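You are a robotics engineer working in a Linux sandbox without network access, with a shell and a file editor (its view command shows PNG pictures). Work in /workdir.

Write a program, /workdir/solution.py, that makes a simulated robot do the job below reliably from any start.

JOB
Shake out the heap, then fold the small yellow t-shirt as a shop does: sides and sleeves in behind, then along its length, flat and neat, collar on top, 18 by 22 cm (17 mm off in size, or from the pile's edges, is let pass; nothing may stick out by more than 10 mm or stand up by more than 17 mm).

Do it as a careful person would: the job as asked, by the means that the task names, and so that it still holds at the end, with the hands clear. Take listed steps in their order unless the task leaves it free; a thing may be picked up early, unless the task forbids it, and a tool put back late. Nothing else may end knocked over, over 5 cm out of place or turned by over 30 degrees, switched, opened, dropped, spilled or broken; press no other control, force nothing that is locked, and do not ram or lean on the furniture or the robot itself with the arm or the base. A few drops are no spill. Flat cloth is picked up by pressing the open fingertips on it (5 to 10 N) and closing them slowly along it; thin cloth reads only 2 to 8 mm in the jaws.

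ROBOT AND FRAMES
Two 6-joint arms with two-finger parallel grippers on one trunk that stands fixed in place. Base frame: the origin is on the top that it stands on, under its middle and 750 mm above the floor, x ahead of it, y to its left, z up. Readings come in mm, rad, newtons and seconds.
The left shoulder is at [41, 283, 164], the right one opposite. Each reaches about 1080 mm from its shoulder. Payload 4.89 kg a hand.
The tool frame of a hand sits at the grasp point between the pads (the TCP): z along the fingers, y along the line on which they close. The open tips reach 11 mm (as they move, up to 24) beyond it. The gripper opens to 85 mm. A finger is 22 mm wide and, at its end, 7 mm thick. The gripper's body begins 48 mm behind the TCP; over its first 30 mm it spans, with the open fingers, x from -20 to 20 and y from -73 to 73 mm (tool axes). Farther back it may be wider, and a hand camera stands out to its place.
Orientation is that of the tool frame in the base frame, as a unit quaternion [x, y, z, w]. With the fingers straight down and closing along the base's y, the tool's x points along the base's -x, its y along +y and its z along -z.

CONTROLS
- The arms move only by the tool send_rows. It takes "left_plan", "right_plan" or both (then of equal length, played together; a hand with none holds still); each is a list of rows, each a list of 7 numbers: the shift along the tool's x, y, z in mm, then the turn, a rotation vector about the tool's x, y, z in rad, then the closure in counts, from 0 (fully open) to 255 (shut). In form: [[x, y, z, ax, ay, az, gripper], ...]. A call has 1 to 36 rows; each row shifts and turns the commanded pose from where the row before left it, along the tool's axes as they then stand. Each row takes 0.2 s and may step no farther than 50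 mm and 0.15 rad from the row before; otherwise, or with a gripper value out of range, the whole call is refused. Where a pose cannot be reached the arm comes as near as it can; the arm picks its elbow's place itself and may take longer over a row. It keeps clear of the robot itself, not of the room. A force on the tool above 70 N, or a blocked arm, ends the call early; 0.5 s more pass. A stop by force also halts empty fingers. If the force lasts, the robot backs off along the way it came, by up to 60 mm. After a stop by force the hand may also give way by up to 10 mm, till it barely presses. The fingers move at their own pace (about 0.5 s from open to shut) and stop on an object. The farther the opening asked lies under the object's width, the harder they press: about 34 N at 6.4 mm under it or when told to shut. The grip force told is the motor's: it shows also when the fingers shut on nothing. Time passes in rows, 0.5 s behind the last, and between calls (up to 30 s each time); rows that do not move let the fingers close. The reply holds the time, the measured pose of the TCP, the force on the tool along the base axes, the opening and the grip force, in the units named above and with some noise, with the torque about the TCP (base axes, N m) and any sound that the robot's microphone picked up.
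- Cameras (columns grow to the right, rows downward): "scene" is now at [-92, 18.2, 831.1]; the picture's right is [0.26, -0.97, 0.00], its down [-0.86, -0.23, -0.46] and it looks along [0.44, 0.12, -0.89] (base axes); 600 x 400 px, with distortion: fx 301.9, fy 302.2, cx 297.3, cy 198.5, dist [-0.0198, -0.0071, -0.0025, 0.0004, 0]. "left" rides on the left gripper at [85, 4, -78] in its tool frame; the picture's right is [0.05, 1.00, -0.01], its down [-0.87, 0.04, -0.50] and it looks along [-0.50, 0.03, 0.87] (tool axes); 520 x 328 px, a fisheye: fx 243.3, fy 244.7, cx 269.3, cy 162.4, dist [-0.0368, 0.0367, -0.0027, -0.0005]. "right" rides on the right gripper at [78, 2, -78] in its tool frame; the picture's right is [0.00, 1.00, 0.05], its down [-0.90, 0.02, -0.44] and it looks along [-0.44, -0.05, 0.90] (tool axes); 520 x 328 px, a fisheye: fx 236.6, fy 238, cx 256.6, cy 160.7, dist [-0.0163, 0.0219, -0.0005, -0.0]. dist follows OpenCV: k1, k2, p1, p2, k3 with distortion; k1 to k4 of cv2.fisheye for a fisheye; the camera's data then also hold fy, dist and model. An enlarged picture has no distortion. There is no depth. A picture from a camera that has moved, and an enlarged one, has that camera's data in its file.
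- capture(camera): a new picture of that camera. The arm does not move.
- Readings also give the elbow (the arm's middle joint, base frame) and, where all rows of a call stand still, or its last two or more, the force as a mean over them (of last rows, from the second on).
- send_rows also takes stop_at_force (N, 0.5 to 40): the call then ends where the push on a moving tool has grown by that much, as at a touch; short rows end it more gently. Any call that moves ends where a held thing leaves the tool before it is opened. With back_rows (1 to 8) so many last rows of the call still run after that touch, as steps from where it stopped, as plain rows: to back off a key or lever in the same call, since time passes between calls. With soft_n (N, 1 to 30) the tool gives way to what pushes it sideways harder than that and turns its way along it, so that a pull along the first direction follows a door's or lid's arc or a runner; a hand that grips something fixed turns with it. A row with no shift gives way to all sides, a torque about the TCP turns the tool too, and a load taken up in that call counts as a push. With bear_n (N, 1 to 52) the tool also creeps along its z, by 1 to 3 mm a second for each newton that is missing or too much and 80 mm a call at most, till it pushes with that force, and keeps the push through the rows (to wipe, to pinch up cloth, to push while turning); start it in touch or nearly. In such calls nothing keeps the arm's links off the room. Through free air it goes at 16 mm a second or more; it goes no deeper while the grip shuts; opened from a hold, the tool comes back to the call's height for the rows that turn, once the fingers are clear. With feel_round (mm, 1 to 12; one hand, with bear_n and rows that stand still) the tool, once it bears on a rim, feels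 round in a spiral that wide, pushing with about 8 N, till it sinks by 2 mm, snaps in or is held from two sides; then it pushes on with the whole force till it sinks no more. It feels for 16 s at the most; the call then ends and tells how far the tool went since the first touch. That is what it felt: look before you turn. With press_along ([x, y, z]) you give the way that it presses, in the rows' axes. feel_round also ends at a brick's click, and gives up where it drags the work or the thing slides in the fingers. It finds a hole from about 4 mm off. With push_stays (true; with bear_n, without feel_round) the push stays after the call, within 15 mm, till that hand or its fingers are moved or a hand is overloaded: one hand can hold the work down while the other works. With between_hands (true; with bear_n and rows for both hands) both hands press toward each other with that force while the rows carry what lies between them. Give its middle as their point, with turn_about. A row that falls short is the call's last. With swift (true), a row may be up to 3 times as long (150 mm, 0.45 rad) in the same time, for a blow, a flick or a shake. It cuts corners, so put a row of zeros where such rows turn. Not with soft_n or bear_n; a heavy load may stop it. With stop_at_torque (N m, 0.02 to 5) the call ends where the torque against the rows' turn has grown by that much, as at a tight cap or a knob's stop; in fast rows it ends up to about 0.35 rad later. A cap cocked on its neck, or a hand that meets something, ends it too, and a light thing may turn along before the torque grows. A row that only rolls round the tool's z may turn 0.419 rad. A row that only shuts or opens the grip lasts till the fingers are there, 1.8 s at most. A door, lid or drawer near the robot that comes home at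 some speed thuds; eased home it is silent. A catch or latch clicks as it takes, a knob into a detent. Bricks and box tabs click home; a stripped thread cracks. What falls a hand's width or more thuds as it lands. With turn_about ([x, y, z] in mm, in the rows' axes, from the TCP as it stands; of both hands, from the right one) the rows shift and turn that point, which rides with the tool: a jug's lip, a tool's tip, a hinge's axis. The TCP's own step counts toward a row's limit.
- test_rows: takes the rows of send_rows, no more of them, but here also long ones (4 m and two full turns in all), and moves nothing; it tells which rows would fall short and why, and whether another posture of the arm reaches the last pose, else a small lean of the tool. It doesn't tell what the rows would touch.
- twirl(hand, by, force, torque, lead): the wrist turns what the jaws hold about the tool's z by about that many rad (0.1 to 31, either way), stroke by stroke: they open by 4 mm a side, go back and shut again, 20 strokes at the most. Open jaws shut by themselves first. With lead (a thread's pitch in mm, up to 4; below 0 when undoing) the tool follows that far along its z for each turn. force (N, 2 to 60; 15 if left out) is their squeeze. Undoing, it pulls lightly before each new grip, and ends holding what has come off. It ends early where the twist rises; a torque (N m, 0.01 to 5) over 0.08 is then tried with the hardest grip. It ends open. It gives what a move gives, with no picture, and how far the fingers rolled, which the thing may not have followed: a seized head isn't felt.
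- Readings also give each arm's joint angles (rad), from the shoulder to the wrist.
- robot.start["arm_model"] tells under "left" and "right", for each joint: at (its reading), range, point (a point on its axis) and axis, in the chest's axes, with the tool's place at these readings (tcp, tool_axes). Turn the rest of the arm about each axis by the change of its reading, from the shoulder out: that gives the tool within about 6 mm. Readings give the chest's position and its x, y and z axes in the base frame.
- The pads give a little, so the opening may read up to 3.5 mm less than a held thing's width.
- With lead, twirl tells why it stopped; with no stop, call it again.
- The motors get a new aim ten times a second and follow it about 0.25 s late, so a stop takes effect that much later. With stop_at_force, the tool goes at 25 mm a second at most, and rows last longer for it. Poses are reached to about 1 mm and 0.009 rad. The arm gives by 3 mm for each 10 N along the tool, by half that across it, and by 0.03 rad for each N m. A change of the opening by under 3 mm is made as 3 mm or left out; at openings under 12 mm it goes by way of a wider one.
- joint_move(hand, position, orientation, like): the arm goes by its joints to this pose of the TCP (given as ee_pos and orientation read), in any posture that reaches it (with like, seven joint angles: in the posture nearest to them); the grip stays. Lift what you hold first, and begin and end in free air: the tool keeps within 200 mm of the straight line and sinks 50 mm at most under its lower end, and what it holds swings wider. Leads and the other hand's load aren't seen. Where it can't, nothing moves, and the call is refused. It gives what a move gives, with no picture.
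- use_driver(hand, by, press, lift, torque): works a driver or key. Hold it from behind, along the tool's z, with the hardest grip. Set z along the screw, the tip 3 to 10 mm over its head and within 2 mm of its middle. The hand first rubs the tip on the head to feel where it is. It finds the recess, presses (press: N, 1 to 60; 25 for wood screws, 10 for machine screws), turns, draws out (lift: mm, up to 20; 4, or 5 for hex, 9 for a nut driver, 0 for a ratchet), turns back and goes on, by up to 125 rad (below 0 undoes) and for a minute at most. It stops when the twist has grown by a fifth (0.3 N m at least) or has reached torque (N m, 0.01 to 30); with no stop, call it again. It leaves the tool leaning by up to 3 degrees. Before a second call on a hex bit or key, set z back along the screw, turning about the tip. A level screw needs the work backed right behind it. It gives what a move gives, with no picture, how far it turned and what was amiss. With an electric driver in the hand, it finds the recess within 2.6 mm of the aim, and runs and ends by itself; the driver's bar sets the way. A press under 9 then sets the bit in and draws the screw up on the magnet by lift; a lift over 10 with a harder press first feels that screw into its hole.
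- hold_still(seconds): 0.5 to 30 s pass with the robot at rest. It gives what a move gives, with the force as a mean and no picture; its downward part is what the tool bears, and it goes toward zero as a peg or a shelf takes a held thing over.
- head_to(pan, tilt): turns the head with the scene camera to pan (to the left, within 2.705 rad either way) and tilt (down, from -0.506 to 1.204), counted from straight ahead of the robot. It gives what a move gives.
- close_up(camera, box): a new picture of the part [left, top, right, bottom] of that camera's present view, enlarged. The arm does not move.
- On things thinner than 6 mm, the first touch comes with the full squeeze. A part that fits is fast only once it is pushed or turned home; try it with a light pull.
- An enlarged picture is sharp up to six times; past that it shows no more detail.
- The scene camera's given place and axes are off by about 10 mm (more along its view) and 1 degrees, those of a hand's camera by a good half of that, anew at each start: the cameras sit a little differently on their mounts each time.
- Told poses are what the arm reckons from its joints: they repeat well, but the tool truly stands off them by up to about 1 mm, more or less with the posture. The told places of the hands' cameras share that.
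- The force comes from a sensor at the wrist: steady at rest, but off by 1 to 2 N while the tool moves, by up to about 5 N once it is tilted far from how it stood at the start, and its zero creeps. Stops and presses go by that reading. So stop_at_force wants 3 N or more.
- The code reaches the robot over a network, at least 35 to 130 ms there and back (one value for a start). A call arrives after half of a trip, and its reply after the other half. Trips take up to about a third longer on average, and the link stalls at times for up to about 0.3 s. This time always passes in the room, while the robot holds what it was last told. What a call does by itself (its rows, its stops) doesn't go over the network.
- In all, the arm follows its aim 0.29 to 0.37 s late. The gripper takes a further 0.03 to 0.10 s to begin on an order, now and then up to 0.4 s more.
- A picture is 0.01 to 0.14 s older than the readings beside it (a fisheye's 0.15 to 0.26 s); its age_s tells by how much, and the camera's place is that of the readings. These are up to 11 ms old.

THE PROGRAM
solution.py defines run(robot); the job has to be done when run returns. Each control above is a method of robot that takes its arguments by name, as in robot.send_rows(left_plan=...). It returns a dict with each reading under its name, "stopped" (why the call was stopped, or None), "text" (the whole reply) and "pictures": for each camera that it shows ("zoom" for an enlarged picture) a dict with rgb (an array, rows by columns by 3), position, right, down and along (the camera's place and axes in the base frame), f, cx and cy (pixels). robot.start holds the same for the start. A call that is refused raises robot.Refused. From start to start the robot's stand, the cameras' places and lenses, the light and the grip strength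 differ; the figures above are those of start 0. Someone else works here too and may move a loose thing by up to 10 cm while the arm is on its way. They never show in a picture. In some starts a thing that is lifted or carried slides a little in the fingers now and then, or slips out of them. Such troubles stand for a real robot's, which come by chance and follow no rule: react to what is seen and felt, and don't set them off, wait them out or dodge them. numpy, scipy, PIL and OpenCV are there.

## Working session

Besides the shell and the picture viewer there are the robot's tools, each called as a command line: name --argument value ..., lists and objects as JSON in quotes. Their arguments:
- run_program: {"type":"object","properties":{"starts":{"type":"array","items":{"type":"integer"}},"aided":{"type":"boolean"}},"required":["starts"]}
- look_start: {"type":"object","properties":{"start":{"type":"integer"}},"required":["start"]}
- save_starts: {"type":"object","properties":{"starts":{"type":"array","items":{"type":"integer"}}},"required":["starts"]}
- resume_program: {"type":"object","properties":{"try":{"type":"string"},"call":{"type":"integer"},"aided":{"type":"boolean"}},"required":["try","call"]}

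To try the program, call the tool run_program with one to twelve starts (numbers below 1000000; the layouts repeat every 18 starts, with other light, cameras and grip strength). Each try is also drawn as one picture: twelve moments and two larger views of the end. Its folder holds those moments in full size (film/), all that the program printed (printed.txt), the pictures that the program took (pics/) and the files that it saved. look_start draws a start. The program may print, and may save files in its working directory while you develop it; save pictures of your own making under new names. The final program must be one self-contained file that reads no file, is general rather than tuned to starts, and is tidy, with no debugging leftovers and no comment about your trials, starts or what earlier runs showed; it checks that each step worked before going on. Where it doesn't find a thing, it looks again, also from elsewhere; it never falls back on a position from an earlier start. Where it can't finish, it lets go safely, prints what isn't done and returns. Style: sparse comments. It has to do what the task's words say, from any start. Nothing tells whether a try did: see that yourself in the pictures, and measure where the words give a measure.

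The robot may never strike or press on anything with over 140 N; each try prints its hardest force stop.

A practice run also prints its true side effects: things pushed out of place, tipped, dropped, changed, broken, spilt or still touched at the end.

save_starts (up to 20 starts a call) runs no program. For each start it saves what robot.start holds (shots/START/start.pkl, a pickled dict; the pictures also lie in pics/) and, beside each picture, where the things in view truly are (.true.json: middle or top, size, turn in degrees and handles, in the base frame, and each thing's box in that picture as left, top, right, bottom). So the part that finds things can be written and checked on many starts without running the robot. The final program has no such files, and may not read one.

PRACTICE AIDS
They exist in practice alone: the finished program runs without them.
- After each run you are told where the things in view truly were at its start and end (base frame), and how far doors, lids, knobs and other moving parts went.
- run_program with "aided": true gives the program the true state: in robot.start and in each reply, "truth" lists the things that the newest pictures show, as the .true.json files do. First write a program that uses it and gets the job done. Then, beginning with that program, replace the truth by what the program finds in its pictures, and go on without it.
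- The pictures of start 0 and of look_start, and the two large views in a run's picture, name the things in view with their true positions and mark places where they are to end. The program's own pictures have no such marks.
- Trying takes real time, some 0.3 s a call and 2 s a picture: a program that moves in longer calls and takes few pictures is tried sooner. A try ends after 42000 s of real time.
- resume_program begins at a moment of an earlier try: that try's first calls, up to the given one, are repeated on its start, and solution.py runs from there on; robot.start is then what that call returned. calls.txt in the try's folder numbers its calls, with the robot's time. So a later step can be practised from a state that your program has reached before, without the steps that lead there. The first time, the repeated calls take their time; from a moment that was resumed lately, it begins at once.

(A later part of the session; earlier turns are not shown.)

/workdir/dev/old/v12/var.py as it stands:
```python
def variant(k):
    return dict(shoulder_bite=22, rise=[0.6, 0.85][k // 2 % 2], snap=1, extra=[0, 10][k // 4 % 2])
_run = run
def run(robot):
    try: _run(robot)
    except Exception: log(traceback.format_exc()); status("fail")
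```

View /workdir/m1.png

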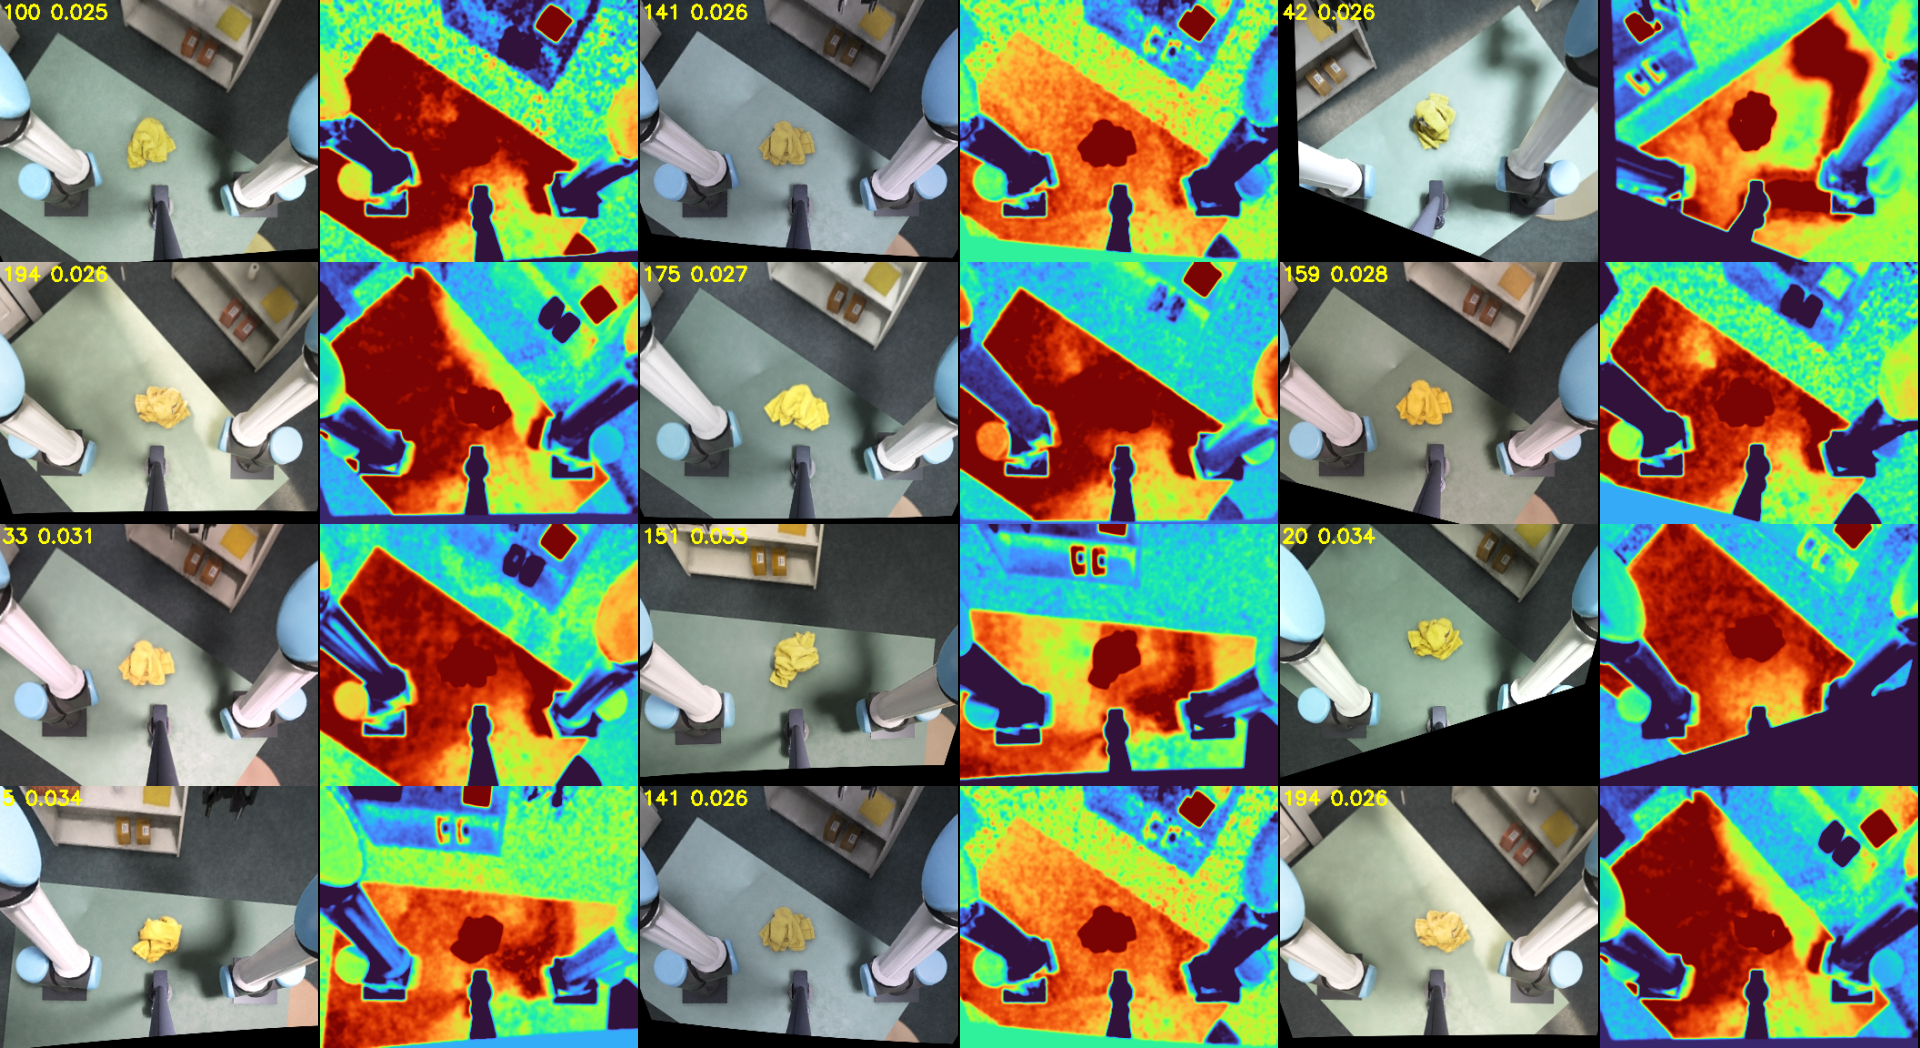

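```bash
cd /workdir && wc -l dev/a_core.py dev/b_shirt.py dev/c_bench.py dev/d_job.py && cat dev/a_core.py
```

```text
  450 dev/a_core.py
  221 dev/b_shirt.py
  346 dev/c_bench.py
  633 dev/d_job.py
 1650 total
"""Shakes a heaped t-shirt out and folds it as a shop does."""
import contextlib
import itertools

import cv2
import numpy as np
from scipy import ndimage
from scipy.optimize import least_squares
from scipy.spatial import cKDTree
from scipy.spatial.transform import Rotation as Rot

HANDS = ("left", "right")
OTHER = {"left": "right", "right": "left"}
SIDE = {"left": 1.0, "right": -1.0}
ROW_TIME = 0.2
MOST_ROWS = 36
FULL_OPENING = 85.0
TIP = 24.0
UP = np.array([0.0, 0.0, 1.0])


class Setback(Exception):
    """A step did not work; the shirt is put down and looked at again."""


def unit(v):
    v = np.asarray(v, float)
    return v / max(np.linalg.norm(v), 1e-9)


def norm(v):
    return np.linalg.norm(v, axis=-1)


def perp(v):
    return np.array([-v[1], v[0]])


def heading(angle):
    return np.array([np.cos(angle), np.sin(angle)])


def angle_of(v):
    return float(np.arctan2(v[1], v[0]))


def wrap(angle, period=2 * np.pi):
    return (angle + period / 2) % period - period / 2


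def at(xy, z):
    return np.array([xy[0], xy[1], z], float)


def spaced(polygon, step):
    """Points at even steps round a closed polygon."""
    ring = np.vstack([polygon, polygon[:1]])
    run = np.r_[0, np.cumsum(norm(np.diff(ring, axis=0)))]
    marks = np.linspace(0, run[-1], max(int(run[-1] / step), 8), endpoint=False)
    return np.stack([np.interp(marks, run, column) for column in ring.T], 1)


# ---------------------------------------------------------------- arms

YAW, LEAN, OPENING, SECONDS = 3, slice(4, 6), 6, 7
MAST = np.linspace([10.0, 0.0, 0.0], [-40.0, 0.0, 850.0], 18)
MAST_RADII = np.full(len(MAST), 38.0)
CLEARANCE = 15.0


def pose(xy, z, yaw, lean=(0.0, 0.0), opening=0.0, seconds=0.0):
    """Fingertips at (xy, z), closing at right angles to `yaw`.

    `lean` (rad) points the fingers that way from straight down; `seconds` is the least time to get there.
    """
    return np.array([xy[0], xy[1], z, yaw, lean[0], lean[1], opening, seconds], float)


def moved(old, by=(0.0, 0.0), up=0.0, opening=None, seconds=0.0):
    return pose(old[:2] + by, old[2] + up, old[YAW], old[LEAN], old[OPENING] if opening is None else opening, seconds)


def tool_frames(poses):
    """TCP places and turns of an array of poses."""
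    swing = Rot.from_rotvec(np.stack([poses[:, 5], -poses[:, 4], np.zeros(len(poses))], 1))
    turns = swing * Rot.from_rotvec(poses[:, YAW, None] * UP) * Rot.from_quat([0, 1, 0, 0])
    return poses[:, :3] - turns.apply(TIP * UP), turns


class Arm:
    """Joint angles and a hull of spheres for the elbow-up posture."""

    UPPER, FORE, ASIDE, WRIST, HAND = 425.0, 392.0, 134.0, 100.0, 242.0
    BEND = (0.35, 2.8)
    HAND_SPHERES = np.array([(0, 0, -265, 46), (0, 0, -210, 44), (0, 0, -160, 42), (0, 0, -110, 42),
                             (0, 42, -65, 26), (0, -42, -65, 26), (0, 0, -25, 28), (0, 0, 8, 18),
                             (82, 0, -88, 28), (58, 0, -112, 20)], float)

    def __init__(self, hand, model, chest):
        self.side = SIDE[hand]
        self.base = np.array(model["point"][0]) + chest
        self.range = np.array(model["range"])[[0, 1, 3, 6]]
        self.range[2] = self.BEND

    def bearing(self, xy):
        reach = np.asarray(xy)[..., :2] - self.base[:2]
        aside = np.arcsin(np.minimum(self.ASIDE / norm(reach), 1))
        return np.arctan2(reach[..., 1], reach[..., 0]) + self.side * aside

    def posture(self, poses):
        """Gives the least room (rad) to any joint's end, and the spheres' middles and radii."""
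        tcp, turns = tool_frames(poses)
        axes = turns.as_matrix()
        wrist = tcp - self.HAND * axes[:, :, 2]
        bearing = self.bearing(wrist)
        out = np.stack([np.cos(bearing), np.sin(bearing), 0 * bearing], 1)
        across = np.cross(UP, out)
        link = np.cross(axes[:, :, 2], across)
        square = norm(link)
        link /= square[:, None]
        knuckle = wrist - self.WRIST * link
        r, h = ((knuckle - self.base) * out).sum(1), knuckle[:, 2] - self.base[2]
        bend = np.arccos(np.clip((r * r + h * h - self.UPPER ** 2 - self.FORE ** 2) / (2 * self.UPPER * self.FORE), -1, 1))
        lift = np.arctan2(r, h) - np.arctan2(self.FORE * np.sin(bend), self.UPPER + self.FORE * np.cos(bend))
        roll = np.arctan2((np.cross(axes[:, :, 2], link) * axes[:, :, 0]).sum(1), -(link * axes[:, :, 0]).sum(1))
        roll = poses[:, YAW] - bearing + wrap(roll - poses[:, YAW] + bearing)
        angles = np.stack([bearing, lift, bend, roll], 1)
        room = min((angles - self.range[:, 0]).min(), (self.range[:, 1] - angles).min(),
                   square.min() - 0.4, (r.min() - 60) / 300)

        inward = -self.side * across
        shoulder = self.base + self.ASIDE * inward
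        elbow = shoulder + self.UPPER * (np.sin(lift)[:, None] * out + np.cos(lift)[:, None] * UP)
        links = [(self.base + 0 * inward, shoulder + 15 * inward, 3, 74), (shoulder, elbow, 8, 64),
                 (elbow + 15 * inward, elbow - self.ASIDE * inward, 3, 74),
                 (elbow - self.ASIDE * inward, knuckle - self.ASIDE * inward, 8, 48),
                 (knuckle - self.ASIDE * inward, knuckle, 3, 48), (knuckle - 20 * link, wrist, 3, 46)]
        middles = [a + s * (b - a) for a, b, count, _ in links for s in np.linspace(0, 1, count)]
        middles += [tcp + axes @ sphere[:3] for sphere in self.HAND_SPHERES]
        radii = [radius for _, _, count, radius in links for _ in range(count)] + list(self.HAND_SPHERES[:, 3])
        return room, np.stack(middles, 1), np.array(radii)


def gap(middles_a, radii_a, middles_b, radii_b):
    squares = ((middles_a ** 2).sum(-1)[:, :, None] + (middles_b ** 2).sum(-1)[:, None]
               - 2 * middles_a @ middles_b.transpose(0, 2, 1))
    return (np.sqrt(np.maximum(squares.min(0), 0)) - radii_a[:, None] - radii_b).min() - CLEARANCE


class Rig:
    """Moves the hands along ways: for each hand, an equally long list of poses."""

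    def __init__(self, robot):
        self.robot = robot
        self.reading = robot.start
        chest = np.array(robot.start["chest position"])
        self.arm = {h: Arm(h, robot.start["arm_model"][h], chest) for h in HANDS}
        self.pose = {h: self.measured(h) for h in HANDS}

    def measured(self, hand):
        turn = Rot.from_quat(self.reading[hand + "_orientation"])
        along = turn.apply(UP)
        tip = self.reading[hand + "_ee_pos"] + TIP * along
        lean = unit(along[:2]) * np.arccos(np.clip(-along[2], -1, 1))
        yaw = angle_of((Rot.from_rotvec([-lean[1], lean[0], 0]) * turn).apply([-1, 0, 0]))
        joints = self.reading[hand + "_joint angles"]
        wound = SIDE[hand] * (joints[6] - joints[0])
        return pose(tip, tip[2], wound + wrap(yaw - wound), lean, min(self.width(hand), FULL_OPENING))

    def force(self, hand):
        return np.array(self.reading[hand + "_ft_force"], float)

    def clock(self):
        return self.reading["clock"] - self.robot.start["clock"]

    def width(self, hand):
        return self.reading[hand + "_width"]

    def hull(self, hand, keys):
        """The room that one arm has on its way through these poses, and its spheres on that way."""
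        steps = np.linspace(0, len(keys) - 1, 3 * len(keys) - 2)[1:]
        poses = np.stack([np.interp(steps, np.arange(len(keys)), column) for column in np.transpose(keys)], 1)
        joint_room, middles, radii = self.arm[hand].posture(poses)
        n = len(Arm.HAND_SPHERES)
        room = 300 * (joint_room - 0.05)
        if room > 0:
            room = min(room, gap(middles, radii, MAST[None], MAST_RADII),
                       gap(middles[:, -n:], radii[-n:], middles[:, :11], radii[:11] - 12))
        return room, middles, radii

    def room(self, ways, start=None):
        """How far (about mm) the ways keep from joint ends and from the robot itself; under 0 they can't be gone."""
        start = {**self.pose, **(start or {})}
        count = len(next(iter(ways.values())))
        spheres, least = [], np.inf
        for h in HANDS:
            room, *hull = self.hull(h, [start[h], *ways.get(h, [start[h]] * count)])
            if room < 0:
                return room
            spheres, least = spheres + hull, min(least, room)
        return min(least, gap(*spheres))

    def rows(self, hand, poses):
        poses = np.array([self.pose[hand], *poses])
        tcp, turns = tool_frames(poses)
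        back = turns[:-1].inv()
        closure = np.clip(np.round(255 * (1 - poses[1:, OPENING] / FULL_OPENING)), 0, 255)
        return np.column_stack([back.apply(np.diff(tcp, axis=0)), (back * turns[1:]).as_rotvec(), closure]).tolist()

    def play(self, paths, **options):
        """Sends one pose a row; tells why the call was stopped, if it was."""
        for first in range(0, len(next(iter(paths.values()))), MOST_ROWS):
            part = {h: path[first:first + MOST_ROWS] for h, path in paths.items()}
            try:
                self.reading = self.robot.send_rows(**{h + "_plan": self.rows(h, p) for h, p in part.items()}, **options)
            except self.robot.Refused as refusal:
                return f"the move was refused: {refusal}"
            stopped = self.reading["stopped"]
            for h, poses in part.items():
                aim, got = moved(poses[-1]), self.measured(h)
                astray = norm(got[:3] - aim[:3]) > 12 or abs(wrap(got[YAW] - aim[YAW])) > 0.1
                if astray and "bear_n" not in options:
                    stopped = stopped or "a hand fell short of its aim"
                self.pose[h] = aim
            if stopped or "bear_n" in options:
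                for h in part:
                    self.pose[h] = moved(self.measured(h), opening=self.pose[h][OPENING])
            if stopped:
                return stopped
        return None

    def go(self, ways, speed=240.0, spin=1.8, ramp=0.3, **options):
        """Spreads the ways over rows, easing in and out."""
        keys = {h: np.array([self.pose[h], *way]) for h, way in ways.items()}
        spans = 1e-3
        for k in keys.values():
            d = np.diff(k, axis=0)
            for seconds in (norm(d[:, :3]) / speed, norm(d[:, 3:6]) / spin, k[1:, SECONDS]):
                spans = np.maximum(spans, seconds)
        marks = np.r_[0, np.cumsum(spans)]
        count = int(np.ceil((marks[-1] + min(ramp, marks[-1])) / ROW_TIME - 1e-6))
        middle = (np.arange(count) + 0.5) * ROW_TIME
        pace = np.minimum(1, np.minimum(middle, middle[::-1]) / max(ramp, 1e-3))
        times = np.cumsum(pace) / pace.sum() * marks[-1]
        paths = {h: np.stack([np.interp(times, marks, column) for column in k.T], 1) for h, k in keys.items()}
        rows = np.vstack([self.rows(h, path) for h, path in paths.items()])
        if norm(rows[:, :3]).max() > 49.5 or norm(rows[:, 3:6]).max() > 0.148:
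            options["swift"] = True
        stopped = self.play(paths, **options)
        if stopped and not ("stop_at_force" in options and "force" in stopped):
            raise Setback(stopped)
        return stopped


# ---------------------------------------------------------------- pictures

def project(pic, points):
    d = np.asarray(points, float) - pic["position"]
    depth = np.maximum(d @ pic["along"], 1e-6)
    a, b = d @ pic["right"] / depth, d @ pic["down"] / depth
    k = pic.get("dist")
    if k is not None and pic.get("model") == "fisheye":
        r = np.hypot(a, b) + 1e-12
        t = np.arctan(r)
        gain = t * (1 + k[0] * t ** 2 + k[1] * t ** 4 + k[2] * t ** 6 + k[3] * t ** 8) / r
        a, b = a * gain, b * gain
    elif k is not None:
        r2 = np.minimum(a * a + b * b, 3.0)
        gain = 1 + k[0] * r2 + k[1] * r2 ** 2 + k[4] * r2 ** 3
        a, b = (a * gain + 2 * k[2] * a * b + k[3] * (r2 + 2 * a * a),
                b * gain + k[2] * (r2 + 2 * b * b) + 2 * k[3] * a * b)
    return np.stack([pic["f"] * a + pic["cx"], pic.get("fy", pic["f"]) * b + pic["cy"]], -1) - 0.5


def box_round(pic, points, margin):
    uv = project(pic, points).reshape(-1, 2)
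    height, width = pic["rgb"].shape[:2]
    low = np.clip(uv.min(0) - margin, 0, (width - 20, height - 20))
    high = np.clip(uv.max(0) + margin, low + 20, (width, height))
    return [int(v) for v in (*low, *high)]


class Grid:
    """A map of the table seen from above: x grows upward, y to the left."""

    def __init__(self, cell, x=(-250.0, 900.0), y=(-700.0, 700.0)):
        self.cell = cell
        self.corner = np.array([x[1], y[1]])
        self.xy = np.stack(np.meshgrid(np.arange(x[1], x[0], -cell), np.arange(y[1], y[0], -cell),
                                       indexing="ij"), -1)
        self.shape = self.xy.shape[:2]

    def pixel(self, xy):
        return ((self.corner - np.asarray(xy)[..., :2]) / self.cell)[..., ::-1]

    def place(self, pixels):
        return self.corner - np.asarray(pixels, float)[..., ::-1] * self.cell

    def view(self, pic, z):
        uv = project(pic, np.dstack([self.xy, np.full(self.shape, z)])).astype(np.float32)
        return cv2.remap(np.ascontiguousarray(pic["rgb"]), uv[..., 0], uv[..., 1], cv2.INTER_LINEAR)

    def sample(self, field, xy):
        uv = self.pixel(xy)
        flat = uv.reshape(-1, 2)
        return ndimage.map_coordinates(field, [flat[:, 1], flat[:, 0]], order=1, mode="nearest").reshape(uv.shape[:-1])

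    def fill(self, polygon):
        mask = np.zeros(self.shape, np.uint8)
        cv2.fillPoly(mask, [np.round(self.pixel(polygon) * 16).astype(np.int32)], 1, shift=4)
        return mask > 0

    def depth(self, mask):
        """Distance to the mask's edge in mm, negative outside."""
        inside = cv2.distanceTransform(mask.astype(np.uint8), cv2.DIST_L2, 5)
        outside = cv2.distanceTransform((~mask).astype(np.uint8), cv2.DIST_L2, 5)
        return np.where(mask, inside - 0.5, 0.5 - outside) * self.cell

    def outline(self, mask):
        contours, _ = cv2.findContours(mask.astype(np.uint8), cv2.RETR_EXTERNAL, cv2.CHAIN_APPROX_NONE)
        return self.place(max(contours, key=cv2.contourArea)[:, 0])


def channels(rgb, blur):
    return cv2.split(cv2.GaussianBlur(rgb.astype(np.float32), (0, 0), blur) + 6)


def without_glare(rgb):
    return [c + 60 * np.clip((c - 206) / 55, 0, 1) ** 3 for c in channels(rgb, 0.7)]


def yellowness(rgb):
    r, _, b = without_glare(rgb)
    return (r - b) / (r + b)


def greenness(rgb, blur=1.5):
    r, g, b = channels(rgb, blur)
    return (2 * g - r - b) / (2 * g + r + b)


def disc(radius):
    return cv2.getStructuringElement(cv2.MORPH_ELLIPSE, (2 * int(radius) + 1,) * 2)


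def opened(mask, radius):
    return cv2.morphologyEx(mask.astype(np.uint8), cv2.MORPH_OPEN, disc(radius)) > 0


def closed(mask, radius):
    return cv2.morphologyEx(mask.astype(np.uint8), cv2.MORPH_CLOSE, disc(radius)) > 0


def main_blob(mask, within):
    """The connected part of the mask that covers most of `within`."""
    labels, count = ndimage.label(mask)
    sizes = np.bincount(labels[within], minlength=count + 1)
    sizes[0] = 0
    return (labels == sizes.argmax()) & (sizes.max() > 0)


def find_table(pic, z):
    """The table top as a convex polygon, and its yellowness."""
    grid = Grid(4.0)
    rgb = grid.view(pic, z)
    green, yellow, seen = greenness(rgb), yellowness(rgb), rgb.any(2)
    reach = norm(grid.xy)
    near = seen & (reach > 90) & (reach < 260)
    tone = np.median(yellow[near])
    cloth = yellow > tone + 0.16
    level = np.median(green[near & ~cloth])
    floor = np.percentile(green[seen & ~cloth & (grid.xy[..., 0] > 300)], 20)
    top = (green > floor + 0.55 * (level - floor)) & seen & (yellow > tone - 0.1)
    top = main_blob(opened(closed(opened(top | cloth, 2), 2), 9), near)
    return cv2.convexHull(grid.outline(top).astype(np.float32))[:, 0].astype(float), tone


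def local_mean(values, mask, sigma):
    weight = cv2.GaussianBlur(mask.astype(np.float32), (0, 0), sigma)
    total = cv2.GaussianBlur((values * mask).astype(np.float32), (0, 0), sigma)
    return (total + 1e-3 * values[mask].mean()) / (weight + 1e-3)


def rough_cloth(rgb, tone, within):
    """The yellow thing that covers most of `within`; where glare pales it, it is still redder than the table."""
    r, g, _ = without_glare(rgb)
    yellow = (yellowness(rgb) > tone + np.interp(r, (238, 280), (0.16, 0.1))) & (r > 30)
    red, bare = np.log(r / g), within & ~yellow & rgb.any(2)
    if bare.any():
        yellow |= (r > 255) & (red > np.median(red[bare]) + 0.19)
    return main_blob(closed(opened(yellow, 1), 2), within)


def find_cloth(rgb, tone, within, enlarged=None):
    """The cloth with its edge set halfway to the table's colour. An enlarged view is sharper, but glares more."""
    rough = rough_cloth(rgb, tone, within)
    core = cv2.erode(rough.astype(np.uint8), disc(3)) > 0
    near = cv2.dilate(rough.astype(np.uint8), disc(3)) > 0
    bare = ~near & (np.abs(yellowness(rgb) - tone) < 0.16) & rgb.any(2)
    if core.sum() < 50 or not bare.any():
        return np.zeros_like(rough)
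    if enlarged is not None:
        covered = cv2.erode(enlarged.max(2), disc(1)) > 0
        rgb = np.where(covered[..., None], 0.3 * rgb + 0.7 * enlarged, rgb)
    r, g, b = channels(rgb, 0.5)
    excess = 2 * r - sum(c * local_mean(r / c, bare, 6) for c in (g, b))
    fine = core | (near & (excess > 0.5 * local_mean(excess, core, 3)))
    cloth = ndimage.binary_fill_holes(main_blob(opened(fine, 1), core))
    bays = opened(ndimage.binary_fill_holes(closed(cloth, 22)) & ~cloth & within, 2)
    blue = opened(bays & (b > 1.05 * g), 1)
    return ndimage.binary_fill_holes(closed(cloth | main_blob(bays, blue), 3)) if blue.sum() > 20 else cloth


def find_print(rgb, cloth, least):
    """The red and the blue pixels of the chest print, if there are at least so many."""
    inner = cv2.erode(cloth.astype(np.uint8), disc(2)) > 0
    if not inner.any():
        return inner
    r, g, b = channels(rgb, 0.7)
    bluer, redder = (ratio - np.median(ratio[inner]) for ratio in (np.log(b / g), np.log(r / g)))
    coloured = (redder + np.minimum(bluer, 0) > 0.22) | (b > np.maximum(1.04 * g, r))
    patch = main_blob(closed(opened(inner & coloured, 1), 6), inner)
    return patch & (patch.sum() >= least)


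def fingertip_offset(pic, tcp, turn):
    """By how many pixels the shut fingertips show off the place where they should."""
    def block(x, y, z):
        corners = [(i * x, j * y, k) for i in (-1, 1) for j in (-1, 1) for k in z]
        return cv2.convexHull(np.round((project(pic, tcp + turn.apply(corners)) - tip + half) * 16).astype(np.int32))

    tip = project(pic, tcp + turn.apply(TIP * UP))
    scale = pic["f"] / norm(tcp - pic["position"])
    half = int(32 * scale)
    pads, backs = np.zeros((2, 2 * half + 1, 2 * half + 1), np.uint8)
    cv2.fillConvexPoly(pads, block(11, 6.5, (-14, TIP)), 1, shift=4)
    cv2.fillConvexPoly(backs, block(7.5, 13, (-40, 19.5)), 1, shift=4)
    shape = pads | backs
    rim = cv2.dilate(shape, disc(6 * scale)) - shape
    pattern = (shape / shape.sum() - rim / rim.sum()).astype(np.float32)
    green = greenness(pic["rgb"], 0.8)
    r, g, b = channels(pic["rgb"], 0.8)
    v, u = np.indices(green.shape)
    around = np.hypot(u - tip[0], v - tip[1]) < 70 * scale
    table = np.percentile(green[around], 70)
    steel = np.percentile(green[around], 8)
    grey = np.clip((table - green) / (table - steel), 0, 1).astype(np.float32)
    match = np.where(around, cv2.filter2D(grey, -1, pattern), -1)
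    row, column = np.unravel_index(match.argmax(), match.shape)
    return np.array([column, row]) - tip, match.max()
```

```bash
cd /workdir && cat dev/t24.py && cat dev/t23.py && cat dev/ed.py && cat dev/build.sh && cat dev/var.py
```

```text
exec(open('/workdir/dev/lk.py').read())
import json
ims=[]; G=Grid(6.0,(-120.,860.),(-600.,600.))
for n in [40,42]+list(range(100,198)):
    st=pickle.load(open(f'/workdir/shots/{n}/start.pkl','rb')); pic=st['pictures']['scene']
    poly,tone=find_table(pic,-4); top=GRID.fill(poly); rgb=GRID.view(pic,-4); m=find_cloth(rgb,tone,top)
    im=np.ascontiguousarray(G.view(pic,-4)[...,::-1])
    cv2.polylines(im,[G.pixel(poly).astype(np.int32)],True,(0,0,255),1)
    if m.any(): cv2.polylines(im,[G.pixel(GRID.outline(m)).astype(np.int32)],True,(255,0,0),1)
    cv2.putText(im,str(n),(2,14),0,.5,(0,255,255),1); ims.append((n%18,im))
ims.sort(key=lambda t:t[0]); mont([i for _,i in ims],'/workdir/m1.png',10,196,160)
src=open('/workdir/dev/t22.py').read().split("if __name__")[0]; exec(src)
OLD={}; exec(open('/workdir/dev/old/sol17.py').read(),OLD)
def corr(pic,c):
    t=Rot.from_rotvec(c[:3]); return {**pic,**{n:t.apply(pic[n]) for n in ("right","down","along")},"position":pic["position"]+c[3:]}
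def looks(run):
    ps=pairs(run); zs=[cv2.imread(b)[...,::-1] for a,b in ps]
    for k in range(1,1+len(glob.glob(f'/workdir/runs/{run}/look*.pkl'))):
        d=lk(run,k); i=[i for i,z in enumerate(zs) if z.shape==d['pic']['rgb'].shape and (z==d['pic']['rgb']).all()]
        if i: yield k,d,corr(load(ps[i[0]][0]),d['corr'])
if __name__=='__main__':
  ims=[]
  for dd in sorted(glob.glob('/workdir/runs/017_*'))+['013_start5','012_start14','013_start8','016_start22','013_start4','016_start24','016_start19','016_start21','013_start0']:
    run=os.path.basename(dd); o=[]
    for k,d,plain in looks(run):
        Z=GRID.view(d['pic'],d['z']+3); P=GRID.view(plain,d['z']+3)
        mix=np.where(cv2.erode(Z.max(2),disc(1))[...,None]>0,.3*P+.7*Z,P)
        m0=OLD['find_cloth'](Z,d['tone'],d['top']); m1=find_cloth(P,d['tone'],d['top']); m2=find_cloth(P,d['tone'],d['top'],Z)
        dep=GRID.depth(m0); e=[GRID.sample(dep,GRID.outline(m))-1 for m in (m1,m2)]
        sh=GRID.xy[m1].mean(0)-GRID.xy[m0].mean(0)
        o.append('(%.0f,%.0f) %.1f/%.1f|%.0f/%.0f'%(*sh,e[0].mean(),e[1].mean(),abs(e[0]).max(),abs(e[1]).max()))
        if abs(e[1]).max()>8:
            im=np.ascontiguousarray(P[...,::-1]); i,j=np.nonzero(m0|m2)
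            for m,c in ((m0,(0,0,255)),(m2,(255,0,0))): cv2.drawContours(im,cv2.findContours(m.astype(np.uint8),0,1)[0],-1,c,1)
            im=im[max(i.min()-8,0):i.max()+8,max(j.min()-8,0):j.max()+8].copy(); cv2.putText(im,f'{run[1:]} {k}',(2,12),0,.45,(0,0,0),1); ims.append(im)
    print(run,*o[:6],sep='  ')
  mont(ims[:30],'/workdir/m1.png',6,310,290)
A,B,C,D=['/workdir/dev/%s.py'%n for n in ('a_core','b_shirt','c_bench','d_job')]
def sub(f,a,b,n=1):
    s=open(f).read(); assert a in s,(f,a); open(f,'w').write(s.replace(a,b,n))
def between(f,a,b,new):
    s=open(f).read(); i=s.index(a); j=s.index(b,i+1) if b else len(s); open(f,'w').write(s[:i]+new+s[j:])
cd /workdir; cat dev/a_core.py dev/b_shirt.py dev/c_bench.py dev/d_job.py dev/draw.py dev/dbg.py dev/var.py > solution.py
def variant(k):
    return dict(snap=0, side=1, redo=0)
_run = run
def run(robot):
    try: _run(robot)
    except Exception: log(traceback.format_exc()); status("fail")
```

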